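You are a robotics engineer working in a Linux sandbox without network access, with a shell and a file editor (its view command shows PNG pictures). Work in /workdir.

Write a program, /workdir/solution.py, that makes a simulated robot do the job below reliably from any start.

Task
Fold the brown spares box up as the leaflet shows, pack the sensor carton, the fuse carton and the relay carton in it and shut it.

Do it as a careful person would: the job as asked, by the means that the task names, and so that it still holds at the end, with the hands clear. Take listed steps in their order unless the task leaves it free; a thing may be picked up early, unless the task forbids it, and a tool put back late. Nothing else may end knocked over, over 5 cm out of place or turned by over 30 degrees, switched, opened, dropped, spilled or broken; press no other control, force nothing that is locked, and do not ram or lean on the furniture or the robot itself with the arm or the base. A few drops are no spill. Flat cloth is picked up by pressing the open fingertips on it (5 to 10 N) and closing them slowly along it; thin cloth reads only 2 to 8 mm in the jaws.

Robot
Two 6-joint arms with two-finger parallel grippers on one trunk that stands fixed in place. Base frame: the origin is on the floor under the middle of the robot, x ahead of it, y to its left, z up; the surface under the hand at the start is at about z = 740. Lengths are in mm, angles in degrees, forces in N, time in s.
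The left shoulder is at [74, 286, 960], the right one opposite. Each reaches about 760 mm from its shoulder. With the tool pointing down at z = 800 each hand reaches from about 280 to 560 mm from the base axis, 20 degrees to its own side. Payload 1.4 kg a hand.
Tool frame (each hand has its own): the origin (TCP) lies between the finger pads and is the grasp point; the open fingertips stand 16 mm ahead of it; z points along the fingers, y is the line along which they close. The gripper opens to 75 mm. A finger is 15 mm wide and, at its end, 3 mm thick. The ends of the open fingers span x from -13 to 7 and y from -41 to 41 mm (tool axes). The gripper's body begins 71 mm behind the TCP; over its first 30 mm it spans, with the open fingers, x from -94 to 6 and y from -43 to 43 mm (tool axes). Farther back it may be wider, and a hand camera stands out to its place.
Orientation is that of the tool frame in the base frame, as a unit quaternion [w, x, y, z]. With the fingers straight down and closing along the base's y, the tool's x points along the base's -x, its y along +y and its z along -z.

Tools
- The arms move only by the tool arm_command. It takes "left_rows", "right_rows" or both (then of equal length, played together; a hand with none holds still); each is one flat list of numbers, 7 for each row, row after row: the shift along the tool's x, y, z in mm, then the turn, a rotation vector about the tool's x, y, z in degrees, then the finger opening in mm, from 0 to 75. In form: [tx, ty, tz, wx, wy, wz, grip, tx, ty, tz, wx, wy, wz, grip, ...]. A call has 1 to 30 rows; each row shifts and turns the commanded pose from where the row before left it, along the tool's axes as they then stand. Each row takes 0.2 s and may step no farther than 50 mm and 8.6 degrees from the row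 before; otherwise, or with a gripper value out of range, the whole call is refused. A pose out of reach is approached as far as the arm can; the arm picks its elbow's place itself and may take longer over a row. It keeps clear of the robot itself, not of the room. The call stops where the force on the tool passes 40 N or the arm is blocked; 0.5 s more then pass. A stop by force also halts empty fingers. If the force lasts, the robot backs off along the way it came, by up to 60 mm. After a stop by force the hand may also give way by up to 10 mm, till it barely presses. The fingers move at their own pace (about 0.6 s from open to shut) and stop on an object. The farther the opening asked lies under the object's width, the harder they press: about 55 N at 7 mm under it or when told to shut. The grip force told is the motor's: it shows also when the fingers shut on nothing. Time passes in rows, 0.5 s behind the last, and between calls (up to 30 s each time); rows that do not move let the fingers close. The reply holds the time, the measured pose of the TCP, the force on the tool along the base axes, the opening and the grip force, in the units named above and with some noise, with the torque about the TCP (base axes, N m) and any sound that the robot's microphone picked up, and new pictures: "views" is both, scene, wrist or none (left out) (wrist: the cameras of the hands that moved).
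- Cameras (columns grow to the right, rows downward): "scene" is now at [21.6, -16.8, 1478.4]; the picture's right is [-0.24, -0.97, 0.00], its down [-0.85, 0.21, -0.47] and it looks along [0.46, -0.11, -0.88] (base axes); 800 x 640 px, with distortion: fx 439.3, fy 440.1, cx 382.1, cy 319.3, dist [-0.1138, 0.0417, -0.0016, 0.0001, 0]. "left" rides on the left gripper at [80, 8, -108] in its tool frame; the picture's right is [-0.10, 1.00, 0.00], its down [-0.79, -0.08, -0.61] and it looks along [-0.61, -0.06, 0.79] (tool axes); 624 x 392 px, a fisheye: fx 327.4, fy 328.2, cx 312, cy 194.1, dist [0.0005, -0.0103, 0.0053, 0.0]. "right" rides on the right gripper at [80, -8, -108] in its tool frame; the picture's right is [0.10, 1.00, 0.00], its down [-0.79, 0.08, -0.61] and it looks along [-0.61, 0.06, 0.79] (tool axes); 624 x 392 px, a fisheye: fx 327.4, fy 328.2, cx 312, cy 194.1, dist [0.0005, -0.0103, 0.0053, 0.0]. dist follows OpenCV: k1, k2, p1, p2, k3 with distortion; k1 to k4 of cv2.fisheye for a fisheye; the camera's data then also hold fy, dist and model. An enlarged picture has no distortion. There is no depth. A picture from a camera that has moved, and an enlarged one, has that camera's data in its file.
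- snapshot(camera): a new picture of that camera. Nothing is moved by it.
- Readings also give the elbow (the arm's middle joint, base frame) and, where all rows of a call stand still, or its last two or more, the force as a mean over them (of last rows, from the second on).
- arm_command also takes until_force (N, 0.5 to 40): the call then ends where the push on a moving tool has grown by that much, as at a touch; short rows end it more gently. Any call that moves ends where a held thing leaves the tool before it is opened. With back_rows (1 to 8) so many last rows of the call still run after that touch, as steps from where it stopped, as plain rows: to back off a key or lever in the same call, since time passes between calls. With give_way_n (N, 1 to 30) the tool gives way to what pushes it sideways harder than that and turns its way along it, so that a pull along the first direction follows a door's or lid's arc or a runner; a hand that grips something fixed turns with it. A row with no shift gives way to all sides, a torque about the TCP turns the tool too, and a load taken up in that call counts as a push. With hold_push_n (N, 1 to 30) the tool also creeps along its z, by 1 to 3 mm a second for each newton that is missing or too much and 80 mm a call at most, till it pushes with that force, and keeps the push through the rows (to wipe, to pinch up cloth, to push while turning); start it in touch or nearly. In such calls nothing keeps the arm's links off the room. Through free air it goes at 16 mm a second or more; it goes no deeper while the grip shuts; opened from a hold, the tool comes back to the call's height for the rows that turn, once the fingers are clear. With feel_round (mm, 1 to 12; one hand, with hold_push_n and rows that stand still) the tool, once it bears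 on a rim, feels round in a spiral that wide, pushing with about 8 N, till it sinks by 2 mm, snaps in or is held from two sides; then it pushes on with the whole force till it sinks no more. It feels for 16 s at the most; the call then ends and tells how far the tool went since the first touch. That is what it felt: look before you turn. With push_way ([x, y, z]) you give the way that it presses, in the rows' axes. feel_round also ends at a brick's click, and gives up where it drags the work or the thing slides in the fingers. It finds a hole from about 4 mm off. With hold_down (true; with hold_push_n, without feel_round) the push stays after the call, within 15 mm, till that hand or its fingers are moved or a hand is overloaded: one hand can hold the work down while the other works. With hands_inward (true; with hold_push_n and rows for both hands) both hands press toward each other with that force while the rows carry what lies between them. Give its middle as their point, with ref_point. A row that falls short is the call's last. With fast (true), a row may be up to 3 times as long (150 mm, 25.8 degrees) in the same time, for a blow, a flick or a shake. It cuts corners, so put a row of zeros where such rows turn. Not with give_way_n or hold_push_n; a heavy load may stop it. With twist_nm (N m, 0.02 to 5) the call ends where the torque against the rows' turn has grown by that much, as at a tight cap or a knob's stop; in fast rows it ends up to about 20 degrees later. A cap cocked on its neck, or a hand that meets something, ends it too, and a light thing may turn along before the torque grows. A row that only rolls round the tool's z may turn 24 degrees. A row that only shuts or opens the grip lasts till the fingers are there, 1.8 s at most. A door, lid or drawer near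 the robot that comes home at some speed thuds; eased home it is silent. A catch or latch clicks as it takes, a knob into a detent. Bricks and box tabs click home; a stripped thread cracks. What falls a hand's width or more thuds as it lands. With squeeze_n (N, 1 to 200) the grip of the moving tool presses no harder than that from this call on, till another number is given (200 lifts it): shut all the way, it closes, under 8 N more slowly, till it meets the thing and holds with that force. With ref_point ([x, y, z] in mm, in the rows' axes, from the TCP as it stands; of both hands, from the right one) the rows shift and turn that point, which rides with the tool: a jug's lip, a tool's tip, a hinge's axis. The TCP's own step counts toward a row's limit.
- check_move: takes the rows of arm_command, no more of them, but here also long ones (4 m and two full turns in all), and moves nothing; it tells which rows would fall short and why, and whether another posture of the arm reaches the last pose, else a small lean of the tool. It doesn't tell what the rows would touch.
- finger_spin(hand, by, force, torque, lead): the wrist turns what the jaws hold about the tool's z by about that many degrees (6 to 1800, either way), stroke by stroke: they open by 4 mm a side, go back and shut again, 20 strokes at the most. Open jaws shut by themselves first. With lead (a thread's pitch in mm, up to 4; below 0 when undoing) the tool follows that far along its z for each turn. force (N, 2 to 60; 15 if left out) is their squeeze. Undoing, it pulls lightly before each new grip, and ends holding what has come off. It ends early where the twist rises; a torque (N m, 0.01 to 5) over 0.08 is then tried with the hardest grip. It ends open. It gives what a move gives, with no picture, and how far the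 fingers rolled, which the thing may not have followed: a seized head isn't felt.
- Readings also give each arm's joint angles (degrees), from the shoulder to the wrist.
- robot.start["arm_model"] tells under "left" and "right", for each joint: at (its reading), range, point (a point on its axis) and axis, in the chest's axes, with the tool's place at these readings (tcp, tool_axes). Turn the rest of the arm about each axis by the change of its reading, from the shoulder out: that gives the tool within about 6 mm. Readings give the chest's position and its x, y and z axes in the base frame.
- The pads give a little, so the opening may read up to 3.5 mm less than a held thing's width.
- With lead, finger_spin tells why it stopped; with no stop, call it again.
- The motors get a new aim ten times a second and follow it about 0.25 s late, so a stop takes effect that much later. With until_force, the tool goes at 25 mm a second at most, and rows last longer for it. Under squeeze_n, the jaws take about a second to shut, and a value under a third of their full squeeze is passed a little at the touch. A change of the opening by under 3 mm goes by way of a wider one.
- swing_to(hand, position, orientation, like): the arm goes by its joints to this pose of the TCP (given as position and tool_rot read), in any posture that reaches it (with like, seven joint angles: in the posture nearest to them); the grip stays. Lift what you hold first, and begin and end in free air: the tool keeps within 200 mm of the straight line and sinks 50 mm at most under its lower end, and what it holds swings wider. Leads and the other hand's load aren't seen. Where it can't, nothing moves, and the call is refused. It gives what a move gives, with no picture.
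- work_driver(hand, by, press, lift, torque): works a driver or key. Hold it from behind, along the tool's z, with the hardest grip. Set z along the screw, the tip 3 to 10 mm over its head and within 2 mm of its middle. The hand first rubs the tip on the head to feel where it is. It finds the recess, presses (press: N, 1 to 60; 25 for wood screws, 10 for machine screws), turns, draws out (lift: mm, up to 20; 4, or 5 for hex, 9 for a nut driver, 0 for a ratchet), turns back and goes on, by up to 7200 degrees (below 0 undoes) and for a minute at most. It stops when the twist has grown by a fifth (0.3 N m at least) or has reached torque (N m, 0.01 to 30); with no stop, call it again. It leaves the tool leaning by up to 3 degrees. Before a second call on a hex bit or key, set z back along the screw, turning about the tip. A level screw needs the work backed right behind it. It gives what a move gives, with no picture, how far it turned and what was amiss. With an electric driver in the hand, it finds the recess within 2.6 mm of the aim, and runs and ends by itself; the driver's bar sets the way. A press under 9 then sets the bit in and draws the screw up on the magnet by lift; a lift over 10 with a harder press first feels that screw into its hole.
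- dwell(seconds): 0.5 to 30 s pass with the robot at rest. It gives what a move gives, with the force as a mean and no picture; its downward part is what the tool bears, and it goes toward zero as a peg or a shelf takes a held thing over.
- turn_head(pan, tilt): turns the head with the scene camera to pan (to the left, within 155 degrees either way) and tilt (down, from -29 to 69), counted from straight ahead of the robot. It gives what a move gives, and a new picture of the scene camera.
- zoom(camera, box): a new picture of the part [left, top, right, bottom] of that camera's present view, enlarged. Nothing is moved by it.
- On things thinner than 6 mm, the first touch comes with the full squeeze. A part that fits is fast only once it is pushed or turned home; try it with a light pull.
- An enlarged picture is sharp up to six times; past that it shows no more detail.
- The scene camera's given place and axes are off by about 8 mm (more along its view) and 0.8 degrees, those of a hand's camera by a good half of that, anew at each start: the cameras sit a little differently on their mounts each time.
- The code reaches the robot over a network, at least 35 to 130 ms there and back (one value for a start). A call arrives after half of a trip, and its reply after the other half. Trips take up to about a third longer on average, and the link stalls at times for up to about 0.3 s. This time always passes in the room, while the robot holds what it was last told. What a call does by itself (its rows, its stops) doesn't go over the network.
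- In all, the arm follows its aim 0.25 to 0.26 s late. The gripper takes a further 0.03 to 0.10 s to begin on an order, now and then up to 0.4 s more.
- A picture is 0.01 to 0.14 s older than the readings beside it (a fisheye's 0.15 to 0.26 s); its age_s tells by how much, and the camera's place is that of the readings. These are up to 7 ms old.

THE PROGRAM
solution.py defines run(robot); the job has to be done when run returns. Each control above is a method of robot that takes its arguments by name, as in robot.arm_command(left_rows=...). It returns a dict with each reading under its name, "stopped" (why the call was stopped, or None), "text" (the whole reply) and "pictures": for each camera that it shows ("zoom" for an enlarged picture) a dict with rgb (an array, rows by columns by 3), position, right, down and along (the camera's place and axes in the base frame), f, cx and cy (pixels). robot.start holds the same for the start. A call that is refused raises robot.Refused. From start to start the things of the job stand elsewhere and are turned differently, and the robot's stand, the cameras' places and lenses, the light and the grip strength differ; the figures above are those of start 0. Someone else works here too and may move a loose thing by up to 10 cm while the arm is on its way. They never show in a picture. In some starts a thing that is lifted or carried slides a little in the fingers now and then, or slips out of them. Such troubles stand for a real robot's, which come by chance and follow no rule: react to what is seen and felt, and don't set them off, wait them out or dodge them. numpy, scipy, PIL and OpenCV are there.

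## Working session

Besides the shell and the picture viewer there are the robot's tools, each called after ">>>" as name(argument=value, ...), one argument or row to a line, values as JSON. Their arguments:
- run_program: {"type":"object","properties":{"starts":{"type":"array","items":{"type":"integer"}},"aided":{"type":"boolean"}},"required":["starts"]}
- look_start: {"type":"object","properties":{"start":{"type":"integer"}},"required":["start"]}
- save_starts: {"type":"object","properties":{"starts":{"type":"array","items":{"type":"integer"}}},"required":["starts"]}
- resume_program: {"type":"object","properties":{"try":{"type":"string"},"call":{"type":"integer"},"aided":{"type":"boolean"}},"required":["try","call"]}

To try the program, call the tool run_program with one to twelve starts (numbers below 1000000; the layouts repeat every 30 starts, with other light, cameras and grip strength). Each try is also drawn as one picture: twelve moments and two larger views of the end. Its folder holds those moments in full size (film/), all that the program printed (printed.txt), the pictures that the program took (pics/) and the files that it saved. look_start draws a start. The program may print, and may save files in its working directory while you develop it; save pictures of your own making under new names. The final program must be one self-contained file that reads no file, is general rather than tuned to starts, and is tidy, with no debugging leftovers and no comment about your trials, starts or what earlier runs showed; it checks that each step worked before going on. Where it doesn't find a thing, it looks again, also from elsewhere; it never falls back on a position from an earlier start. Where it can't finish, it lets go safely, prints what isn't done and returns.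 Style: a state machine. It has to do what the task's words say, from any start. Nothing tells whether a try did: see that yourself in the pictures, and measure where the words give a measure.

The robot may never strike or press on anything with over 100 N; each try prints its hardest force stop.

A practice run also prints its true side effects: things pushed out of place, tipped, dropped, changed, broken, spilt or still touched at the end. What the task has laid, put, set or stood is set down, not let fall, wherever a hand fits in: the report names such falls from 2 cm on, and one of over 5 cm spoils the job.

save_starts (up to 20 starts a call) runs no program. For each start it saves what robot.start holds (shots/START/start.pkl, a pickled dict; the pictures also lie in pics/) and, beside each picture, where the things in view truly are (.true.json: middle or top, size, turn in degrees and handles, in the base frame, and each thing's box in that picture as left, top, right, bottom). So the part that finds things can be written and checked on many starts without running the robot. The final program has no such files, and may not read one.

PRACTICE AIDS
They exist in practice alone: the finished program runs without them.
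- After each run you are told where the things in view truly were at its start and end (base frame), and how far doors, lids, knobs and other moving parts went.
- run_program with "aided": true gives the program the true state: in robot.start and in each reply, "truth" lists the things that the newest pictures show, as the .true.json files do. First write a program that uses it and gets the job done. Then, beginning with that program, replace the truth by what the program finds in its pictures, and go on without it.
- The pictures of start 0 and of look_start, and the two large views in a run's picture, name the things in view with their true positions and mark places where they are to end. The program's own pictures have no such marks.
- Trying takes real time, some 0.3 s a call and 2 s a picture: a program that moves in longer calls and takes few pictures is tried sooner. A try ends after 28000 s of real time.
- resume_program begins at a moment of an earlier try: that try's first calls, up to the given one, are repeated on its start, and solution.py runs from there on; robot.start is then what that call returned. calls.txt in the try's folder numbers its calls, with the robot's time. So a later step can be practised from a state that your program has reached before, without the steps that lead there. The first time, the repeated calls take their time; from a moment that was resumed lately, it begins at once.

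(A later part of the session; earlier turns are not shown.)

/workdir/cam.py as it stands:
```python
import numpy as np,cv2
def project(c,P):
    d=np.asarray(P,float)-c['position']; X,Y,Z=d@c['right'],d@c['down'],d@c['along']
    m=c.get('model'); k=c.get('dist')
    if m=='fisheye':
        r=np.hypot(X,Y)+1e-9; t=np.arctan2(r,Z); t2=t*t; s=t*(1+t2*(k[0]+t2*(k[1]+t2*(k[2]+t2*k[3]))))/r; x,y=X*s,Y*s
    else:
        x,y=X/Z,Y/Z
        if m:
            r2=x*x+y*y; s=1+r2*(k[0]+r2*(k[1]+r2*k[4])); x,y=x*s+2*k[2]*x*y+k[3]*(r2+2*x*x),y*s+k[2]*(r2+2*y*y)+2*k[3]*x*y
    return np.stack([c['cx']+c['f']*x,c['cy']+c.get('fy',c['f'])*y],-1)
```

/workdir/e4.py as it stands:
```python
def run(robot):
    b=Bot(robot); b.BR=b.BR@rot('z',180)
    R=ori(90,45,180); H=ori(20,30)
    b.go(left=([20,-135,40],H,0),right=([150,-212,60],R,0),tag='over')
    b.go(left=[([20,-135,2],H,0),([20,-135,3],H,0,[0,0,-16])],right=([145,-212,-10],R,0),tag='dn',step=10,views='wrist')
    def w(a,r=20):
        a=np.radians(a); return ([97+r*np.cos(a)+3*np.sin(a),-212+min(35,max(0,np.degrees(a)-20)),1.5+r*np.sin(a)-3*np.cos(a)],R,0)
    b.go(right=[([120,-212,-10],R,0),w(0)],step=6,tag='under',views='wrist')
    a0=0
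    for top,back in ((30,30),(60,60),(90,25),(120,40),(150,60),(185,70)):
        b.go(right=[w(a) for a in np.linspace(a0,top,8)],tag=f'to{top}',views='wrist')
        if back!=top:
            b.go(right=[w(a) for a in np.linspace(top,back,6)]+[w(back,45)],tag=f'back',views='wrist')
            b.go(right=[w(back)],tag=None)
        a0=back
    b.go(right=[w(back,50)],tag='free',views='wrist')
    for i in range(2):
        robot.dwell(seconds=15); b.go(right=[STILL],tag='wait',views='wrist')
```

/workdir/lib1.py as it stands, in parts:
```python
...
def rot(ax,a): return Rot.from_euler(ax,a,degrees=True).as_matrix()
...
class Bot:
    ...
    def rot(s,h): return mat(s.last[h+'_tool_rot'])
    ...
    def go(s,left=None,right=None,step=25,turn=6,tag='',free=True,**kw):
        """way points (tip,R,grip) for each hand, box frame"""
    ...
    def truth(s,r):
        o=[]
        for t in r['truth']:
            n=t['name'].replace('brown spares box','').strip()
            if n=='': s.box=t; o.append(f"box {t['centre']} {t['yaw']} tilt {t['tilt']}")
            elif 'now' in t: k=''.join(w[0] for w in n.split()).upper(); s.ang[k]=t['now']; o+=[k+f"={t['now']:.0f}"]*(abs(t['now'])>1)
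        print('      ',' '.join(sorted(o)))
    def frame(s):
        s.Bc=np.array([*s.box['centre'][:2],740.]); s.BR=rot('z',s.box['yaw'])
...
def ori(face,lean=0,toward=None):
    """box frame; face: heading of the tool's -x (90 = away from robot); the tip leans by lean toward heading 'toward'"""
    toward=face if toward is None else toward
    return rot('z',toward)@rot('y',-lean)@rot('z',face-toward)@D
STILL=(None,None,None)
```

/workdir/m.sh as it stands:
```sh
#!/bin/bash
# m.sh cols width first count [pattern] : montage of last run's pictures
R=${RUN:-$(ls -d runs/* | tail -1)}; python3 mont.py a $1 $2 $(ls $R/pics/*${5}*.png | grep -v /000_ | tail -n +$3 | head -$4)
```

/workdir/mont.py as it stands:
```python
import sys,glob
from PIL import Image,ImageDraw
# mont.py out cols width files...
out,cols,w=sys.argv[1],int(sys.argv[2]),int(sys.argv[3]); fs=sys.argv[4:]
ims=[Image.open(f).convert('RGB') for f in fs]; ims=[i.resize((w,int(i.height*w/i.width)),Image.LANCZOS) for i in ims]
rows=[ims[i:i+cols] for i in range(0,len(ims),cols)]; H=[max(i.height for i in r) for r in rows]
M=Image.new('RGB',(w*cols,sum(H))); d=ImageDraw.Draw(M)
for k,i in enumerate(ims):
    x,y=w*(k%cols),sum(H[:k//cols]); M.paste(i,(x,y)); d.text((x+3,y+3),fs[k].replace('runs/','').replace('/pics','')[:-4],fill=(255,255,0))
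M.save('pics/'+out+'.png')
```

>>> run_program(
  starts=[21],
  aided=true,
)

```text
start 21: the program ran to its end; ended at 66 s after 22 calls; force stops 1, the hardest at 40 N; side effects: spares box lid is still touched; picture: runs/019_start21/film.png
truly, at the start (base frame, mm): brown spares box middle [500.0, -33.0, 741.0], turned 94.0 degrees; sensor carton middle [404.0, 172.0, 752.0], turned -83.0 degrees; brown spares box inside top [498.0, -33.0, 743.0], turned 94.0 degrees; fuse carton middle [357.0, -262.0, 750.0], turned 71.0 degrees; relay carton middle [618.0, -259.0, 753.0], turned 4.0 degrees; brown spares box left lid wing middle [330.0, -157.0, 741.0], turned to 0.0 degrees (shut 90.0, open 0.0); brown spares box left back ear middle [419.0, -160.0, 741.0], turned to 0.0 degrees (shut 90.0, open 0.0); brown spares box right lid wing middle [314.0, 65.0, 741.0], turned to 0.0 degrees (shut 90.0, open 0.0); brown spares box lid middle [324.0, -46.0, 741.0], turned to -0.0 degrees (shut 90.0, open 0.0); brown spares box lid flap middle [243.0, -52.0, 741.0], turned to -0.0 degrees (shut 90.0, open 0.0); brown spares box right back ear middle [401.0, 80.0, 741.0], turned to 0.0 degrees (shut 90.0, open 0.0); brown spares box left side middle [509.0, -153.0, 741.0], turned to 0.0 degrees (shut 90.0, open 0.0); brown spares box back wall middle [409.0, -40.0, 741.0], turned to -0.0 degrees (shut 90.0, open 0.0); brown spares box right side middle [491.0, 87.0, 741.0], turned to 0.0 degrees (shut 90.0, open 0.0); brown spares box left front ear middle [600.0, -146.0, 741.0], turned to 0.0 degrees (shut 90.0, open 0.0); brown spares box front wall middle [590.0, -26.0, 741.0], turned to -0.0 degrees (shut 90.0, open 0.0)
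truly, at the end (base frame, mm): brown spares box middle [500.0, -35.0, 741.0], turned 94.0 degrees; sensor carton middle [404.0, 172.0, 752.0], turned -83.0 degrees; brown spares box inside top [499.0, -35.0, 743.0], turned 94.0 degrees; fuse carton middle [357.0, -262.0, 750.0], turned 71.0 degrees; relay carton middle [618.0, -259.0, 753.0], turned 4.0 degrees; brown spares box back wall middle [410.0, -41.0, 741.0], turned to -0.0 degrees (shut 90.0, open 0.0); brown spares box lid middle [324.0, -47.0, 741.0], turned to 0.0 degrees (shut 90.0, open 0.0); brown spares box left lid wing middle [329.0, -158.0, 742.0], turned to 0.0 degrees (shut 90.0, open 0.0); brown spares box left back ear middle [419.0, -161.0, 742.0], turned to 0.0 degrees (shut 90.0, open 0.0); brown spares box right lid wing middle [315.0, 64.0, 742.0], turned to 0.1 degrees (shut 90.0, open 0.0); brown spares box right back ear middle [402.0, 79.0, 742.0], turned to 0.0 degrees (shut 90.0, open 0.0); brown spares box lid flap middle [243.0, -52.0, 741.0], turned to -0.0 degrees (shut 90.0, open 0.0); brown spares box left side middle [508.0, -156.0, 742.0], turned to 0.0 degrees (shut 90.0, open 0.0); brown spares box right side middle [492.0, 85.0, 741.0], turned to -0.0 degrees (shut 90.0, open 0.0); brown spares box front wall middle [591.0, -29.0, 741.0], turned to -0.0 degrees (shut 90.0, open 0.0); brown spares box wall top middle [613.0, -28.0, 741.0], turned to 0.0 degrees (shut 90.0, open 0.0)
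truly, parts that move: brown spares box left lid wing turns from 90 (shut) to 0 (open) degrees: 0 at the start, 0 to 0 on the way, 0 at the end; brown spares box left back ear turns from 90 (shut) to 0 (open) degrees: 0 at the start, 0 to 0 on the way, 0 at the end; brown spares box right lid wing turns from 90 (shut) to 0 (open) degrees: 0 at the start, 0 to 0.1 on the way, 0.1 at the end; brown spares box lid turns from 90 (shut) to 0 (open) degrees: -0 at the start, -0 to 0.1 on the way, 0 at the end; brown spares box lid flap turns from 90 (shut) to 0 (open) degrees: -0 at the start, -0 to -0 on the way, -0 at the end; brown spares box right back ear turns from 90 (shut) to 0 (open) degrees: 0 at the start, 0 to 0 on the way, 0 at the end; brown spares box left side turns from 90 (shut) to 0 (open) degrees: 0 at the start, 0 to 0 on the way, 0 at the end; brown spares box back wall turns from 90 (shut) to 0 (open) degrees: -0 at the start, -0.1 to -0 on the way, -0 at the end
       box [500.0, -33.0, 741.0] 94.0 tilt 0
1 over   t3.0 l tip [  15.8 -139.    38.5] err [-4.2 -4.  -1.5] F [-4.2 -3.9  0.5] g 0.0
1 over   t3.0 r tip [ 152.4 -214.5   57.7] err [ 2.4 -2.5 -2.3] F [-0.3  0.8  2.1] g 0.0
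2 dn     t5.6 l tip [  21.1 -137.7    8. ] err [ 1.1 -2.7  5. ] F [-1.3 -0.5 16.7] g 0.0
2 dn     t5.6 r tip [ 144.8 -212.8   -1. ] err [-0.2 -0.8  9. ] F [ 5.  -2.9 10.6] g 0.0
       box [500.0, -33.0, 741.0] 94.0 tilt 0
   ! stopped in row 6 (right hand): the force on the tool passed its limit at 40 N (the readings are from after the stop); the commanded pose is now the measured one
3 under  t7.2 r tip [ 133.3 -209.3    2.6] err [0. 0. 0.] F [-0.6 -1.   1.3] g 0.0
       box [500.0, -33.0, 742.0] 94.0 tilt 0
4 to30   t9.4 r tip [ 122.7 -199.1    4.7] err [ 6.9  2.9 -4.2] F [ 0.  -4.   1.6] g 0.0
       box [500.0, -34.0, 741.0] 94.0 tilt 0
5 to60   t11.5 r tip [ 115.5 -176.7   12.4] err [ 5.9  0.3 -4.9] F [ 0.4 -0.7 -2. ] g 0.0
       box [500.0, -34.0, 742.0] 94.0 tilt 0
6 to90   t13.7 r tip [ 107.6 -179.1   13. ] err [ 7.6 -2.1 -8.5] F [ 1.5  3.6 -2.3] g 0.0
       box [500.0, -34.0, 742.0] 94.0 tilt 0
7 back   t15.7 r tip [ 145.1 -202.8   11.5] err [ 6.   4.2 -6.3] F [-1.1  0.6 -2.5] g 0.0
       box [500.0, -35.0, 742.0] 94.0 tilt 0
9 to120  t18.6 r tip [  94.1 -179.9   15.2] err [ 4.5 -2.9 -5.1] F [ 1.1  1.2 -0.1] g 0.0
       box [500.0, -35.0, 742.0] 94.0 tilt 0
10 back   t20.7 r tip [ 137.5 -188.8   23.1] err [ 4.1  3.2 -5. ] F [-0.5  0.  -3.2] g 0.0
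       box [500.0, -35.0, 742.0] 94.0 tilt 0
12 to150  t23.9 r tip [  85.  -179.1   11. ] err [ 3.9 -2.1 -3.1] F [1.1 1.3 1.8] g 0.0
       box [500.0, -35.0, 742.0] 94.0 tilt 0
13 back   t25.8 r tip [ 126.  -174.9   32.1] err [ 3.9  2.1 -6.8] F [-0.1  0.  -3. ] g 0.0
       box [500.0, -35.0, 742.0] 94.0 tilt 0
15 to185  t28.9 r tip [  81.8 -179.     2.4] err [ 4.9 -2.  -0.4] F [ 2.3 -1.   5.1] g 0.0
       box [500.0, -35.0, 742.0] 94.0 tilt 0
16 back   t31.1 r tip [ 119.4 -174.7   39.4] err [ 4.2  2.3 -3.4] F [-1.8  0.5 -2.5] g 0.0
       box [500.0, -35.0, 742.0] 94.0 tilt 0
18 free   t33.1 r tip [ 120.7 -173.3   45. ] err [ 3.8  3.7 -2.5] F [-0.6  0.2 -2.8] g 0.0
       box [500.0, -35.0, 742.0] 94.0 tilt 0
19 wait   t49.4 r tip [ 121.2 -173.6   46.4] err [ 4.3  3.4 -1.1] F [-0.5  0.9 -2.6] g 0.0
       box [500.0, -35.0, 741.0] 94.0 tilt 0
20 wait   t65.8 r tip [ 121.2 -172.6   47.1] err [ 4.2  4.4 -0.4] F [-0.2  1.5 -2.6] g 0.0
       box [500.0, -35.0, 741.0] 94.0 tilt 0
```

```bash
cd /workdir && cat > rect.py <<'E'
import sys,json,cv2,numpy as np
from cam import project
def rect(f,c0,yaw,z=740,S=1.5,W=300,H=330):
    c=json.load(open(f.replace('.png','.json'))); c={k:(np.array(v) if isinstance(v,list) else v) for k,v in c.items()}
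    a=np.radians(yaw); R=np.array([[np.cos(a),-np.sin(a),0],[np.sin(a),np.cos(a),0],[0,0,1]])
    X,Y=np.meshgrid(np.arange(-W,W,1/S),np.arange(H,-H,-1/S))
    uv=project(c,np.stack([X,Y,0*X],-1)@R.T+[*c0,z]).astype('f4')
    im=cv2.remap(cv2.imread(f),uv[...,0],uv[...,1],cv2.INTER_CUBIC)
    for x in range(-W,W,50):
        cv2.putText(im,str(x),(int((x+W)*S)-10,12),0,.4,(0,0,255))
        for y in range(-300,H,50): cv2.circle(im,(int((x+W)*S),int((H-y)*S)),1,(0,0,255),-1); cv2.putText(im,str(y),(0,int((H-y)*S)),0,.4,(0,0,255))
    return im
if __name__=='__main__':
    cv2.imwrite('pics/a.png',rect(sys.argv[1],[float(sys.argv[2]),float(sys.argv[3])],float(sys.argv[4])))
E
python3 rect.py shots/21/pics/000_scene.png 500 -33 -86
```

```text
(no output)
```

View /workdir/pics/a.png

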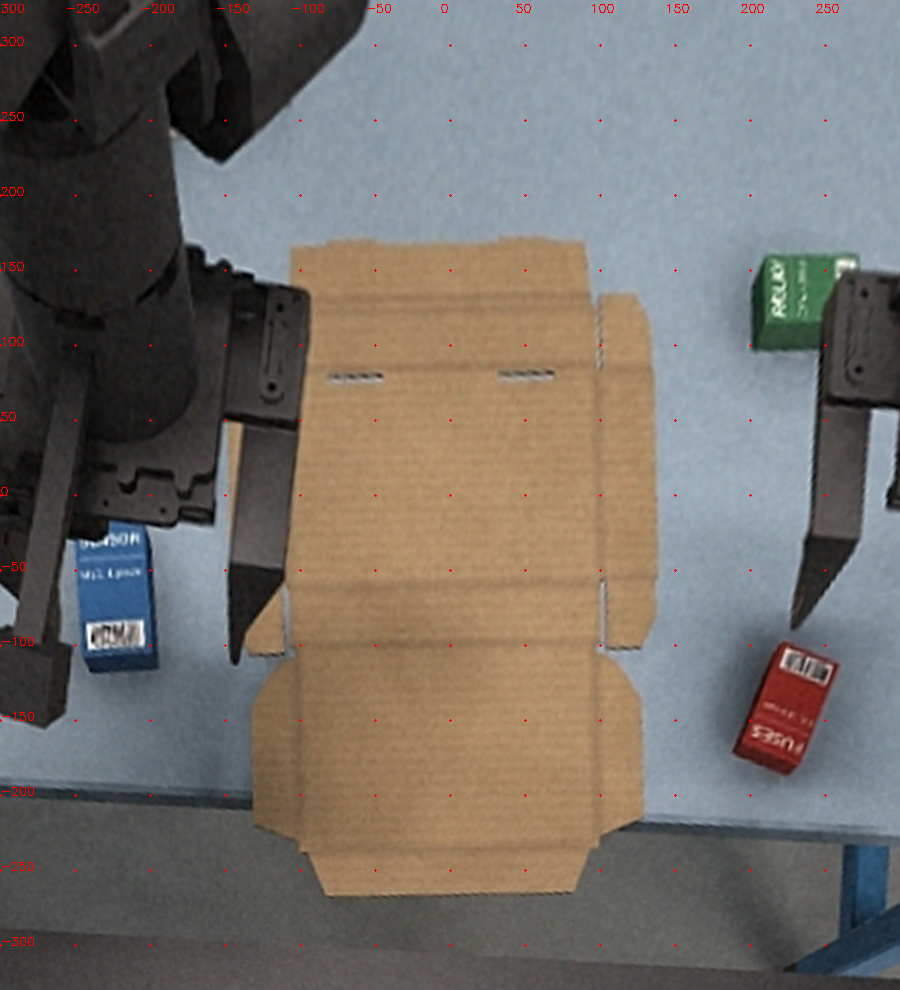

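```bash
cd /workdir && python3 - <<'E'
s=open('e4.py').read()
s=s.replace("""    b.go(left=([20,-135,40]""","""    b.go(left=([0,-45,40],H,0),right=([150,-212,120],R,0),tag=None)
    b.go(left=[([0,-45,3],H,0),([0,-45,3],H,0,[0,0,-4]),([0,-95,3],H,0,[0,-2,-4]),([0,-95,3],H,0),([0,-95,30],H,0)],tag='drag',step=8,views='wrist')
    b.frame(); b.BR=b.BR@rot('z',180)
    b.go(left=([20,-135,40]""")
s=s.replace('-135','-125').replace('-212','-215')
open('e4.py','w').write(s)
s=open('lib1.py').read()
s=s.replace("""        print('      ',' '.join(sorted(o)))""","""        o=' '.join(sorted(o)).replace('.0','')
        if o!=getattr(s,'lo',''): print('      ',o)
        s.lo=o""")
open('lib1.py','w').write(s)
E
cat lib1.py e4.py > solution.py
```

```text
(no output)
```

>>> run_program(
  starts=[21],
  aided=true,
)

```text
start 21: the program ran to its end; ended at 72 s after 24 calls; force stops 0; side effects: spares box lid is still touched; picture: runs/020_start21/film.png
truly, at the start (base frame, mm): brown spares box middle [500.0, -33.0, 741.0], turned 94.0 degrees; sensor carton middle [404.0, 172.0, 752.0], turned -83.0 degrees; brown spares box inside top [498.0, -33.0, 743.0], turned 94.0 degrees; fuse carton middle [357.0, -262.0, 750.0], turned 71.0 degrees; relay carton middle [618.0, -259.0, 753.0], turned 4.0 degrees; brown spares box left lid wing middle [330.0, -157.0, 741.0], turned to 0.0 degrees (shut 90.0, open 0.0); brown spares box left back ear middle [419.0, -160.0, 741.0], turned to 0.0 degrees (shut 90.0, open 0.0); brown spares box right lid wing middle [314.0, 65.0, 741.0], turned to 0.0 degrees (shut 90.0, open 0.0); brown spares box lid middle [324.0, -46.0, 741.0], turned to -0.0 degrees (shut 90.0, open 0.0); brown spares box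 lid flap middle [243.0, -52.0, 741.0], turned to -0.0 degrees (shut 90.0, open 0.0); brown spares box right back ear middle [401.0, 80.0, 741.0], turned to 0.0 degrees (shut 90.0, open 0.0); brown spares box left side middle [509.0, -153.0, 741.0], turned to 0.0 degrees (shut 90.0, open 0.0); brown spares box back wall middle [409.0, -40.0, 741.0], turned to -0.0 degrees (shut 90.0, open 0.0); brown spares box right side middle [491.0, 87.0, 741.0], turned to 0.0 degrees (shut 90.0, open 0.0); brown spares box left front ear middle [600.0, -146.0, 741.0], turned to 0.0 degrees (shut 90.0, open 0.0); brown spares box front wall middle [590.0, -26.0, 741.0], turned to -0.0 degrees (shut 90.0, open 0.0)
truly, at the end (base frame, mm): brown spares box middle [482.0, -31.0, 742.0], turned 95.0 degrees; sensor carton middle [404.0, 172.0, 752.0], turned -83.0 degrees; brown spares box inside top [481.0, -31.0, 743.0], turned 95.0 degrees; fuse carton middle [357.0, -240.0, 750.0], turned 71.0 degrees; relay carton middle [618.0, -259.0, 753.0], turned 4.0 degrees; brown spares box back wall middle [392.0, -39.0, 741.0], turned to -0.1 degrees (shut 90.0, open 0.0); brown spares box lid middle [307.0, -47.0, 741.0], turned to 0.1 degrees (shut 90.0, open 0.0); brown spares box left lid wing middle [314.0, -158.0, 742.0], turned to 0.8 degrees (shut 90.0, open 0.0); brown spares box left back ear middle [403.0, -159.0, 742.0], turned to 0.2 degrees (shut 90.0, open 0.0); brown spares box right back ear middle [382.0, 81.0, 742.0], turned to 0.1 degrees (shut 90.0, open 0.0); brown spares box right lid wing middle [294.0, 64.0, 742.0], turned to 0.3 degrees (shut 90.0, open 0.0); brown spares box lid flap middle [226.0, -54.0, 742.0], turned to -0.0 degrees (shut 90.0, open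 0.0); brown spares box left side middle [493.0, -151.0, 742.0], turned to 0.1 degrees (shut 90.0, open 0.0); brown spares box right side middle [471.0, 89.0, 742.0], turned to 0.1 degrees (shut 90.0, open 0.0); brown spares box front wall middle [573.0, -23.0, 742.0], turned to 0.0 degrees (shut 90.0, open 0.0); brown spares box wall top middle [595.0, -21.0, 742.0], turned to -0.0 degrees (shut 90.0, open 0.0)
truly, parts that move: brown spares box left lid wing turns from 90 (shut) to 0 (open) degrees: 0 at the start, 0 to 7.3 on the way, 0.8 at the end; brown spares box left back ear turns from 90 (shut) to 0 (open) degrees: 0 at the start, 0 to 0.2 on the way, 0.2 at the end; brown spares box right lid wing turns from 90 (shut) to 0 (open) degrees: 0 at the start, 0 to 0.3 on the way, 0.3 at the end; brown spares box lid turns from 90 (shut) to 0 (open) degrees: -0 at the start, -0 to 6.6 on the way, 0.1 at the end; brown spares box lid flap turns from 90 (shut) to 0 (open) degrees: -0 at the start, -0 to -0 on the way, -0 at the end; brown spares box right back ear turns from 90 (shut) to 0 (open) degrees: 0 at the start, 0 to 0.1 on the way, 0.1 at the end; brown spares box left side turns from 90 (shut) to 0 (open) degrees: 0 at the start, 0 to 0.1 on the way, 0.1 at the end; brown spares box back wall turns from 90 (shut) to 0 (open) degrees: -0 at the start, -0.2 to -0 on the way, -0.1 at the end
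       box [500, -33, 741] 94 tilt 0
2 drag   t7.4 l tip [ -3.2 -92.8  26.1] err [-3.2  2.2 -3.9] F [-0.8 -0.  -3.8] g 0.0
       box [473, -37, 741] 95 tilt 0
3 over   t8.6 l tip [  19.5 -126.5   36.9] err [-0.5 -1.5 -3.1] F [ 4.4  3.3 -2. ] g 0.0
3 over   t8.6 r tip [ 149.4 -220.9   61.8] err [-0.6 -5.9  1.8] F [-0.7  1.   2.2] g 0.0
4 dn     t11.2 l tip [  21.2 -127.4    8. ] err [ 1.2 -2.4  5. ] F [-0.2  0.6 19.2] g 0.0
4 dn     t11.2 r tip [ 144.6 -216.6   -7.4] err [-0.4 -1.6  2.6] F [-0.2 -4.5  6. ] g 0.0
       box [474, -38, 741] 95 tilt 0
5 under  t13.2 r tip [ 122.  -216.6   -5.3] err [ 5.  -1.6 -3.8] F [ 4.6  1.7 -5.1] g 0.0
       LLW=4 box [474, -38, 741] 95 tilt 0
6 to30   t15.3 r tip [ 122.3 -215.     3.4] err [  6.4 -10.   -5.5] F [ 2.3 -6.  -1.2] g 0.0
       L=4 LLW=7 box [474, -38, 741] 95 tilt 0
7 to60   t17.5 r tip [ 121.8 -204.     8.1] err [ 12.2 -24.   -9.2] F [ 7.3 -5.4 -4.1] g 0.0
       L=7 LLW=7 box [480, -31, 741] 96 tilt 0
8 to90   t19.6 r tip [ 117.7 -203.6    7. ] err [ 17.7 -23.6 -14.5] F [ 9.6 -0.1 -5.3] g 0.0
       L=6 LLW=7 box [482, -31, 742] 95 tilt 0
9 back   t21.6 r tip [ 142.3 -204.5   12.5] err [ 3.3  5.5 -5.3] F [-1.   0.6 -2.8] g 0.0
       box [482, -31, 741] 95 tilt 0
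11 to120  t24.6 r tip [  90.2 -183.2   18.5] err [ 0.6 -3.2 -1.8] F [ 1.7  2.4 -1. ] g 0.0
       box [482, -31, 742] 95 tilt 0
12 back   t26.7 r tip [ 134.1 -189.6   28. ] err [ 0.7  5.4 -0.2] F [-1.4  0.3 -2.9] g 0.0
14 to150  t29.8 r tip [  80.9 -182.    14.6] err [-0.3 -2.   0.5] F [0.7 0.3 2. ] g 0.0
15 back   t31.9 r tip [ 122.4 -175.6   39.9] err [0.3 4.4 1. ] F [-1.3 -0.1 -2.7] g 0.0
17 to185  t34.8 r tip [  76.3 -182.7    4.3] err [-0.5 -2.7  1.5] F [1.9 0.  2.2] g 0.0
18 back   t37.0 r tip [ 115.8 -175.4   42.5] err [ 0.6  4.6 -0.3] F [-0.4 -0.2 -1.8] g 0.0
20 free   t38.9 r tip [ 116.7 -172.9   48.4] err [-0.2  7.1  1. ] F [-0.8 -0.  -1.1] g 0.0
21 wait   t55.2 r tip [ 117.5 -176.3   50. ] err [0.6 3.7 2.5] F [-1.4  0.3 -2.1] g 0.0
22 wait   t71.5 r tip [ 117.9 -175.4   50.7] err [1.  4.6 3.2] F [ 0.2 -0.4 -2.7] g 0.0
```

```bash
cd /workdir && R=runs/020_start21; ls $R/film; python3 mont.py a 3 624 $R/pics/00[4-8]_right.png $R/film/03*.png
```

```text
00_0s.png
01_7s.png
02_13s.png
03_13s.png
04_20s.png
05_27s.png
06_32s.png
07_37s.png
08_54s.png
09_54s.png
10_71s.png
11_72s.png
```

View /workdir/pics/a.png

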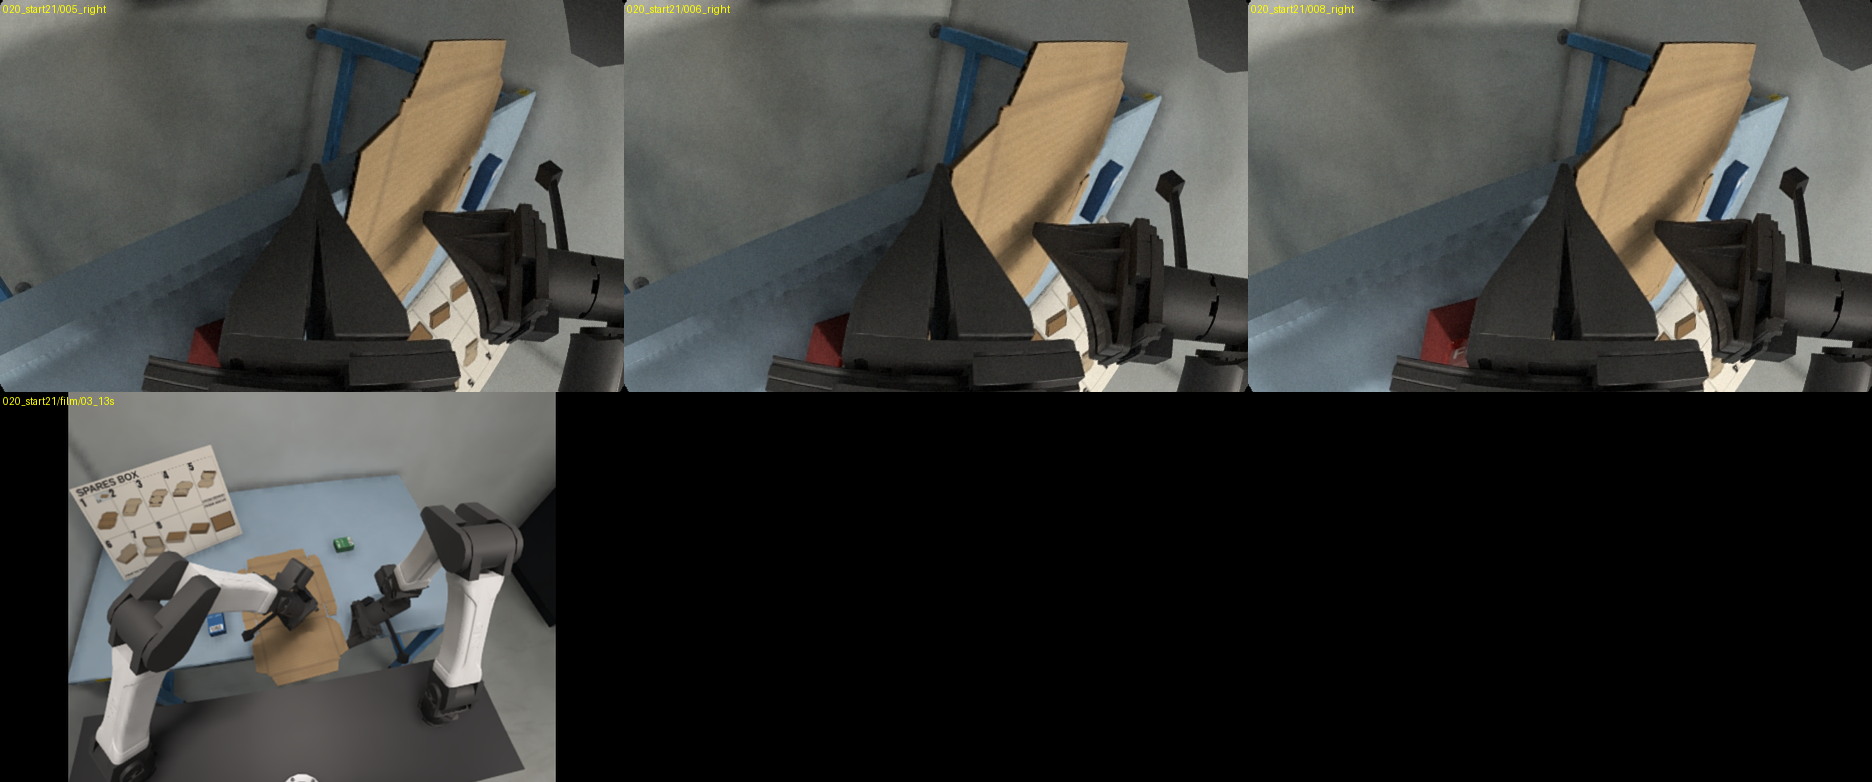

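```bash
cd /workdir && cat > e4.py <<'E'
def run(robot):
    b=Bot(robot); b.BR=b.BR@rot('z',180)
    R=ori(90,45,180); H=ori(20,30)
    b.go(left=([0,-45,40],H,0),right=([150,-212,120],R,0),tag=None)
    b.go(left=[([0,-45,3],H,0),([0,-45,3],H,0,[0,0,-6]),([0,-105,3],H,0,[0,-3,-6]),([0,-105,3],H,0),([0,-105,30],H,0),([-150,-105,100],H,0)],tag='drag',step=10,views='wrist')
    b.frame(); b.BR=b.BR@rot('z',180)
    Y=-212
    b.go(right=[([130,Y,20],R,50),([125,Y,-2],R,50),([102,Y,-2],R,50)],tag='under',step=10,views='wrist')
    def w(a,r=6,g=0,h=6):
        return ([97+r*np.cos(np.radians(a)),Y,h+r*np.sin(np.radians(a))],ori(90,90-a,180),g)
    b.go(right=[([102,Y,10],R,40),w(45,g=20,h=14),w(45,h=14),STILL,STILL,STILL],tag='pinch',step=4,views='wrist')
    a0=45
    b.go(right=[w(90,h=14)],tag='90',views='wrist')
    b.go(right=[w(100,h=6)],tag='100',views='wrist')
    b.go(right=[w(70),w(70,g=40),STILL,STILL],tag='rel',views='wrist')
    robot.dwell(seconds=20); b.go(right=[STILL],tag='wait',views='wrist')
    for top in (115,130):
        b.go(right=[w(70),STILL,STILL,STILL,w(top)],tag=f'{top}',views='wrist')
        b.go(right=[w(top-35),w(top-35,g=40),STILL,STILL],tag='rel',views='wrist')
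E
cat lib1.py e4.py > solution.py
```

```text
(no output)
```

>>> run_program(
  starts=[21],
  aided=true,
)

```text
start 21: the program ran to its end; ended at 48 s after 14 calls; force stops 0; side effects: sp fuse is still touched; picture: runs/021_start21/film.png
truly, at the start (base frame, mm): brown spares box middle [500.0, -33.0, 741.0], turned 94.0 degrees; sensor carton middle [404.0, 172.0, 752.0], turned -83.0 degrees; brown spares box inside top [498.0, -33.0, 743.0], turned 94.0 degrees; fuse carton middle [357.0, -262.0, 750.0], turned 71.0 degrees; relay carton middle [618.0, -259.0, 753.0], turned 4.0 degrees; brown spares box left lid wing middle [330.0, -157.0, 741.0], turned to 0.0 degrees (shut 90.0, open 0.0); brown spares box left back ear middle [419.0, -160.0, 741.0], turned to 0.0 degrees (shut 90.0, open 0.0); brown spares box right lid wing middle [314.0, 65.0, 741.0], turned to 0.0 degrees (shut 90.0, open 0.0); brown spares box lid middle [324.0, -46.0, 741.0], turned to -0.0 degrees (shut 90.0, open 0.0); brown spares box lid flap middle [243.0, -52.0, 741.0], turned to -0.0 degrees (shut 90.0, open 0.0); brown spares box right back ear middle [401.0, 80.0, 741.0], turned to 0.0 degrees (shut 90.0, open 0.0); brown spares box left side middle [509.0, -153.0, 741.0], turned to 0.0 degrees (shut 90.0, open 0.0); brown spares box back wall middle [409.0, -40.0, 741.0], turned to -0.0 degrees (shut 90.0, open 0.0); brown spares box right side middle [491.0, 87.0, 741.0], turned to 0.0 degrees (shut 90.0, open 0.0); brown spares box left front ear middle [600.0, -146.0, 741.0], turned to 0.0 degrees (shut 90.0, open 0.0); brown spares box front wall middle [590.0, -26.0, 741.0], turned to -0.0 degrees (shut 90.0, open 0.0)
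truly, at the end (base frame, mm): brown spares box middle [466.0, -39.0, 742.0], turned 94.0 degrees; sensor carton middle [404.0, 172.0, 752.0], turned -83.0 degrees; brown spares box inside top [464.0, -39.0, 743.0], turned 94.0 degrees; fuse carton middle [359.0, -260.0, 750.0], turned 68.0 degrees; relay carton middle [618.0, -259.0, 753.0], turned 4.0 degrees; brown spares box left lid wing middle [296.0, -164.0, 741.0], turned to 0.0 degrees (shut 90.0, open 0.0); brown spares box right back ear middle [367.0, 74.0, 742.0], turned to 0.1 degrees (shut 90.0, open 0.0); brown spares box left back ear middle [385.0, -166.0, 742.0], turned to 0.1 degrees (shut 90.0, open 0.0); brown spares box right side middle [456.0, 81.0, 742.0], turned to 0.1 degrees (shut 90.0, open 0.0); brown spares box lid middle [290.0, -53.0, 741.0], turned to -0.0 degrees (shut 90.0, open 0.0); brown spares box lid flap middle [209.0, -59.0, 741.0], turned to -0.0 degrees (shut 90.0, open 0.0); brown spares box right lid wing middle [279.0, 58.0, 741.0], turned to 0.0 degrees (shut 90.0, open 0.0); brown spares box back wall middle [375.0, -46.0, 742.0], turned to 0.0 degrees (shut 90.0, open 0.0); brown spares box right front ear middle [548.0, 88.0, 742.0], turned to -0.0 degrees (shut 90.0, open 0.0); brown spares box left side middle [475.0, -160.0, 742.0], turned to 0.1 degrees (shut 90.0, open 0.0); brown spares box front wall middle [556.0, -32.0, 742.0], turned to 0.1 degrees (shut 90.0, open 0.0)
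truly, parts that move: brown spares box left lid wing turns from 90 (shut) to 0 (open) degrees: 0 at the start, 0 to 0 on the way, 0 at the end; brown spares box left back ear turns from 90 (shut) to 0 (open) degrees: 0 at the start, 0 to 0.1 on the way, 0.1 at the end; brown spares box right lid wing turns from 90 (shut) to 0 (open) degrees: 0 at the start, 0 to 0 on the way, 0 at the end; brown spares box lid turns from 90 (shut) to 0 (open) degrees: -0 at the start, -0 to -0 on the way, -0 at the end; brown spares box lid flap turns from 90 (shut) to 0 (open) degrees: -0 at the start, -0 to -0 on the way, -0 at the end; brown spares box right back ear turns from 90 (shut) to 0 (open) degrees: 0 at the start, 0 to 0.1 on the way, 0.1 at the end; brown spares box left side turns from 90 (shut) to 0 (open) degrees: 0 at the start, 0 to 0.1 on the way, 0.1 at the end; brown spares box back wall turns from 90 (shut) to 0 (open) degrees: -0 at the start, -0 to -0 on the way, 0 at the end
       box [500, -33, 741] 94 tilt 0
3 drag   t11.1 l tip [-150.7 -103.3  100.5] err [-0.7  1.7  0.5] F [ 3.1  3.9 -1.2] g 0.0
       box [466, -39, 742] 94 tilt 0
   ! right hand out of reach, approached as far as the arm can: row 13 (row 13: the arm would meet the robot's body; short by 4.0 mm and 0.0 degrees)
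4 under  t14.3 r tip [ 128.9 -213.    10.6] err [26.9 -1.  12.6] F [1.6 1.1 2.8] g 49.7
   ! right hand out of reach, approached as far as the arm can: row 1 (row 1: the arm would meet the robot's body; short by 8.0 mm and 2.0 degrees)
5 pinch  t15.5 r tip [ 128.5 -213.1    9.8] err [27.3 -1.1 -8.5] F [0.6 0.9 1.4] g 46.7
   ! right hand out of reach, approached as far as the arm can: row 1 (row 1: the arm would meet the robot's body; short by 3.0 mm and 7.0 degrees)
6 90     t16.3 r tip [ 127.9 -213.9    9.1] err [ 30.9  -1.9 -10.9] F [0.4 0.3 2.4] g 0.0
   ! right hand out of reach, approached as far as the arm can: row 1 (row 1: the arm would meet the robot's body; short by 5.0 mm and 5.0 degrees)
7 100    t17.1 r tip [ 127.9 -213.9    9. ] err [32.  -1.9 -2.9] F [0.8 0.3 1.2] g 0.0
   ! right hand out of reach, approached as far as the arm can: row 1 (row 1: the arm would meet the robot's body; short by 2.0 mm and 4.0 degrees)
8 rel    t17.8 r tip [ 127.9 -213.9    9. ] err [28.9 -1.9 -2.6] F [1.1 0.5 2. ] g 0.0
9 wait   t39.3 r tip [ 127.3 -216.     8.7] err [28.2 -4.  -3. ] F [-1.4 -1.6  2.5] g 40.0
10 115    t42.7 r tip [ 115.8 -210.3   14.6] err [21.3  1.7  3.2] F [ 1.7 -2.   0.4] g 0.0
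11 rel    t45.3 r tip [ 125.4 -207.5   18.9] err [27.4  4.5  7. ] F [-0.3 -0.3  1.9] g 40.0
   ! right hand out of reach, approached as far as the arm can: row 2 (row 2: the arm would meet the robot's body; short by 3.0 mm and 1.0 degrees)
12 130    t46.2 r tip [ 125.9 -215.9   12.2] err [32.7 -3.9  1.6] F [-1.4 -1.1  3.9] g 0.0
   ! the right forearm leant on something, up to 46 N
   ! hardest press of base, trunk or arm so far: 46 N
   ! stopped in row 7 (right hand): the arm was blocked (forearm on something outside); the commanded pose is now the measured one
13 rel    t48.2 r tip [ 129.1 -201.8   47.7] err [0. 0. 0.] F [1.5 3.5 4. ] g 40.0
```

```bash
cd /workdir && cat >> lib1.py <<'E'
def at(P,R,g,loc,F=None):
    """way point that puts the tool point loc (from the middle of the tips) at P"""
    t=np.array(P,float)-R@np.array(loc,float)
    return (t,R,g) if F is None else (t,R,g,F)
def tilt(face,ax,ay):
    """tip leans by ay toward +y, then by ax toward +x, all before the turn from face 180"""
    return rot('z',face-180)@rot('y',-ax)@rot('x',ay)@ori(180)
E
cat > e5.py <<'E'
def run(robot):
    b=Bot(robot); H=ori(150,20); g=50; A=(6,-g/2-1.5,0); X=-139.8; Y=30
    R=tilt(160,8,-5)
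    b.go(left=at([X-8,Y,30],R,g,A),right=([122,30,30],H,0),tag=None)
    b.go(left=[at([X-8,Y,0],R,g,A),at([X-8,Y,0],R,g,A,[0,0,-4])],right=[([122,30,3],H,0),([122,30,3],H,0,[0,0,-8])],tag='dn',step=8,views='wrist')
    b.go(left=at([X-8,Y,0],R,g,A,[2,0,-4]),right=([106,30,3],H,0,[-6,0,-8]),tag='drag',step=5,views='wrist')
    b.frame(); F=[5,0,0]
    b.go(left=[at([X,Y,0],R,g,A,[5,0,-4]),at([X,Y,0],R,g,A,F),at([X+3,Y,40],R,g,A,F)],tag='lift',step=10,views='wrist')
    R=tilt(160,15,30); b.go(left=at([X+3,Y,40],R,g,A,F),tag='roll',views='wrist')
    R=tilt(180,15,30); b.go(left=at([X+3,Y,40],R,g,A,F),tag='yaw0',views='wrist')
    B=(6,g/2+1.5,-(g+3)*np.tan(np.radians(30))); PB=at([X+3,Y,40],R,g,A)[0]+R@B
    R=tilt(190,15,30); b.go(left=at(PB,R,g,B,F),tag='yaw+',views='wrist')
    R=tilt(190,30,38); b.go(left=at(PB,R,g,B,F),tag='lean',views='wrist')
    R=ori(90,50,0); b.go(left=at(PB,R,g,(6,g/2,B[2])),tag='spin',views='both')
E
cat lib1.py e5.py > solution.py
```

```text
(no output)
```

>>> run_program(
  starts=[9],
  aided=true,
)

```text
start 9: the program ran to its end; ended at 18 s after 9 calls; force stops 0; side effects: spares box right side is still touched; picture: runs/022_start9/film.png
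truly, at the start (base frame, mm): brown spares box middle [382.0, -9.0, 741.0], turned -100.0 degrees; sensor carton middle [440.0, 360.0, 752.0], turned -113.0 degrees; brown spares box inside top [383.0, -9.0, 743.0], turned -100.0 degrees; fuse carton middle [457.0, -315.0, 750.0], turned -175.0 degrees; relay carton middle [311.0, -227.0, 753.0], turned 16.0 degrees; brown spares box left front ear middle [312.0, 126.0, 741.0], turned to 0.0 degrees (shut 90.0, open 0.0); brown spares box front wall middle [292.0, 7.0, 741.0], turned to -0.0 degrees (shut 90.0, open 0.0); brown spares box left side middle [403.0, 110.0, 741.0], turned to 0.0 degrees (shut 90.0, open 0.0); brown spares box wall top middle [270.0, 11.0, 741.0], turned to -0.0 degrees (shut 90.0, open 0.0); brown spares box inner wall middle [249.0, 15.0, 741.0], turned to -0.0 degrees (shut 90.0, open 0.0); brown spares box left back ear middle [491.0, 94.0, 741.0], turned to 0.0 degrees (shut 90.0, open 0.0); brown spares box back wall middle [471.0, -24.0, 741.0], turned to -0.0 degrees (shut 90.0, open 0.0); brown spares box right front ear middle [271.0, -111.0, 741.0], turned to 0.0 degrees (shut 90.0, open 0.0); brown spares box right side middle [361.0, -127.0, 741.0], turned to 0.0 degrees (shut 90.0, open 0.0); brown spares box right back ear middle [449.0, -143.0, 741.0], turned to 0.0 degrees (shut 90.0, open 0.0); brown spares box left lid wing middle [577.0, 70.0, 741.0], turned to 0.0 degrees (shut 90.0, open 0.0)
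truly, at the end (base frame, mm): brown spares box middle [386.0, 6.0, 741.0], turned -100.0 degrees; sensor carton middle [440.0, 360.0, 752.0], turned -113.0 degrees; brown spares box inside top [388.0, 5.0, 743.0], turned -100.0 degrees; fuse carton middle [457.0, -315.0, 750.0], turned -175.0 degrees; relay carton middle [311.0, -227.0, 753.0], turned 16.0 degrees; brown spares box right side middle [365.0, -113.0, 741.0], turned to -0.0 degrees (shut 90.0, open 0.0); brown spares box left side middle [408.0, 124.0, 742.0], turned to -0.0 degrees (shut 90.0, open 0.0); brown spares box right back ear middle [453.0, -129.0, 742.0], turned to 0.1 degrees (shut 90.0, open 0.0); brown spares box left front ear middle [317.0, 140.0, 742.0], turned to 0.0 degrees (shut 90.0, open 0.0); brown spares box right front ear middle [275.0, -96.0, 742.0], turned to 0.1 degrees (shut 90.0, open 0.0); brown spares box left back ear middle [496.0, 108.0, 742.0], turned to 0.1 degrees (shut 90.0, open 0.0); brown spares box front wall middle [297.0, 22.0, 742.0], turned to 0.0 degrees (shut 90.0, open 0.0); brown spares box back wall middle [476.0, -10.0, 741.0], turned to 0.0 degrees (shut 90.0, open 0.0); brown spares box wall top middle [275.0, 26.0, 742.0], turned to -0.0 degrees (shut 90.0, open 0.0); brown spares box right lid wing middle [542.0, -135.0, 742.0], turned to 0.0 degrees (shut 90.0, open 0.0); brown spares box inner wall middle [253.0, 30.0, 742.0], turned to -0.0 degrees (shut 90.0, open 0.0)
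truly, parts that move: brown spares box left front ear turns from 90 (shut) to 0 (open) degrees: 0 at the start, 0 to 0 on the way, 0 at the end; brown spares box front wall turns from 90 (shut) to 0 (open) degrees: -0 at the start, -0 to -0 on the way, 0 at the end; brown spares box left side turns from 90 (shut) to 0 (open) degrees: 0 at the start, 0 to 0 on the way, -0 at the end; brown spares box wall top turns from 90 (shut) to 0 (open) degrees: -0 at the start, -0 to -0 on the way, -0 at the end; brown spares box inner wall turns from 90 (shut) to 0 (open) degrees: -0 at the start, -0 to -0 on the way, -0 at the end; brown spares box left back ear turns from 90 (shut) to 0 (open) degrees: 0 at the start, 0 to 0.1 on the way, 0.1 at the end; brown spares box back wall turns from 90 (shut) to 0 (open) degrees: -0 at the start, -0 to -0 on the way, 0 at the end; brown spares box right front ear turns from 90 (shut) to 0 (open) degrees: 0 at the start, 0 to 0.1 on the way, 0.1 at the end
       box [382, -9, 741] -100 tilt 0
2 dn     t5.0 l tip [-162.6    7.7    1.4] err [ 0.2  0.4 -0. ] F [0.1 2.3 5.4] g 49.9
2 dn     t5.0 r tip [124.3  25.6   2. ] err [ 2.3 -4.4 -1. ] F [-1.1 -0.8  9.8] g 0.0
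3 drag   t6.4 l tip [-161.1    6.8    1.4] err [ 1.6 -0.5 -0. ] F [-0.2 -1.2  5.7] g 49.9
3 drag   t6.4 r tip [110.4  25.1   2.5] err [ 4.4 -4.9 -0.5] F [ 8.1 -2.4  8.4] g 0.0
       box [385, 1, 741] -100 tilt 0
4 lift   t8.4 l tip [-136.4    6.2   41.3] err [15.3 -1.2 -0.2] F [-0.5 -0.9 -2. ] g 50.1
       box [385, 4, 741] -100 tilt 0
5 roll   t10.3 l tip [-135.    -7.8   21.3] err [ 11.9 -17.   -4.3] F [-0.7  2.7 -3.5] g 50.1
       box [386, 4, 741] -100 tilt 0
6 yaw0   t11.7 l tip [-122.5   -1.8   26.6] err [16.7 -8.8  0.9] F [-1.   2.9 -2.9] g 50.1
       box [386, 5, 741] -100 tilt 0
7 yaw+   t12.8 l tip [-129.1   -0.7   26.6] err [16.7 -6.7  1. ] F [-0.9  4.2 -3.5] g 50.1
   LIMIT left [ -11.    35.1  152.7  -52.7  -15.6 -118. ]
8 lean   t14.0 l tip [-135.2   -4.2   25. ] err [  9.7 -11.9  -5.3] F [-2.  -6.1 20.5] g 49.9
9 spin   t18.0 l tip [-96.  -18.9  42.9] err [1.3 6.3 3.4] F [ 0.8 -4.   2. ] g 50.1
       box [386, 6, 741] -100 tilt 0
```

```bash
cd /workdir && ./m.sh 3 624 1 6 left
```

```text
(no output)
```

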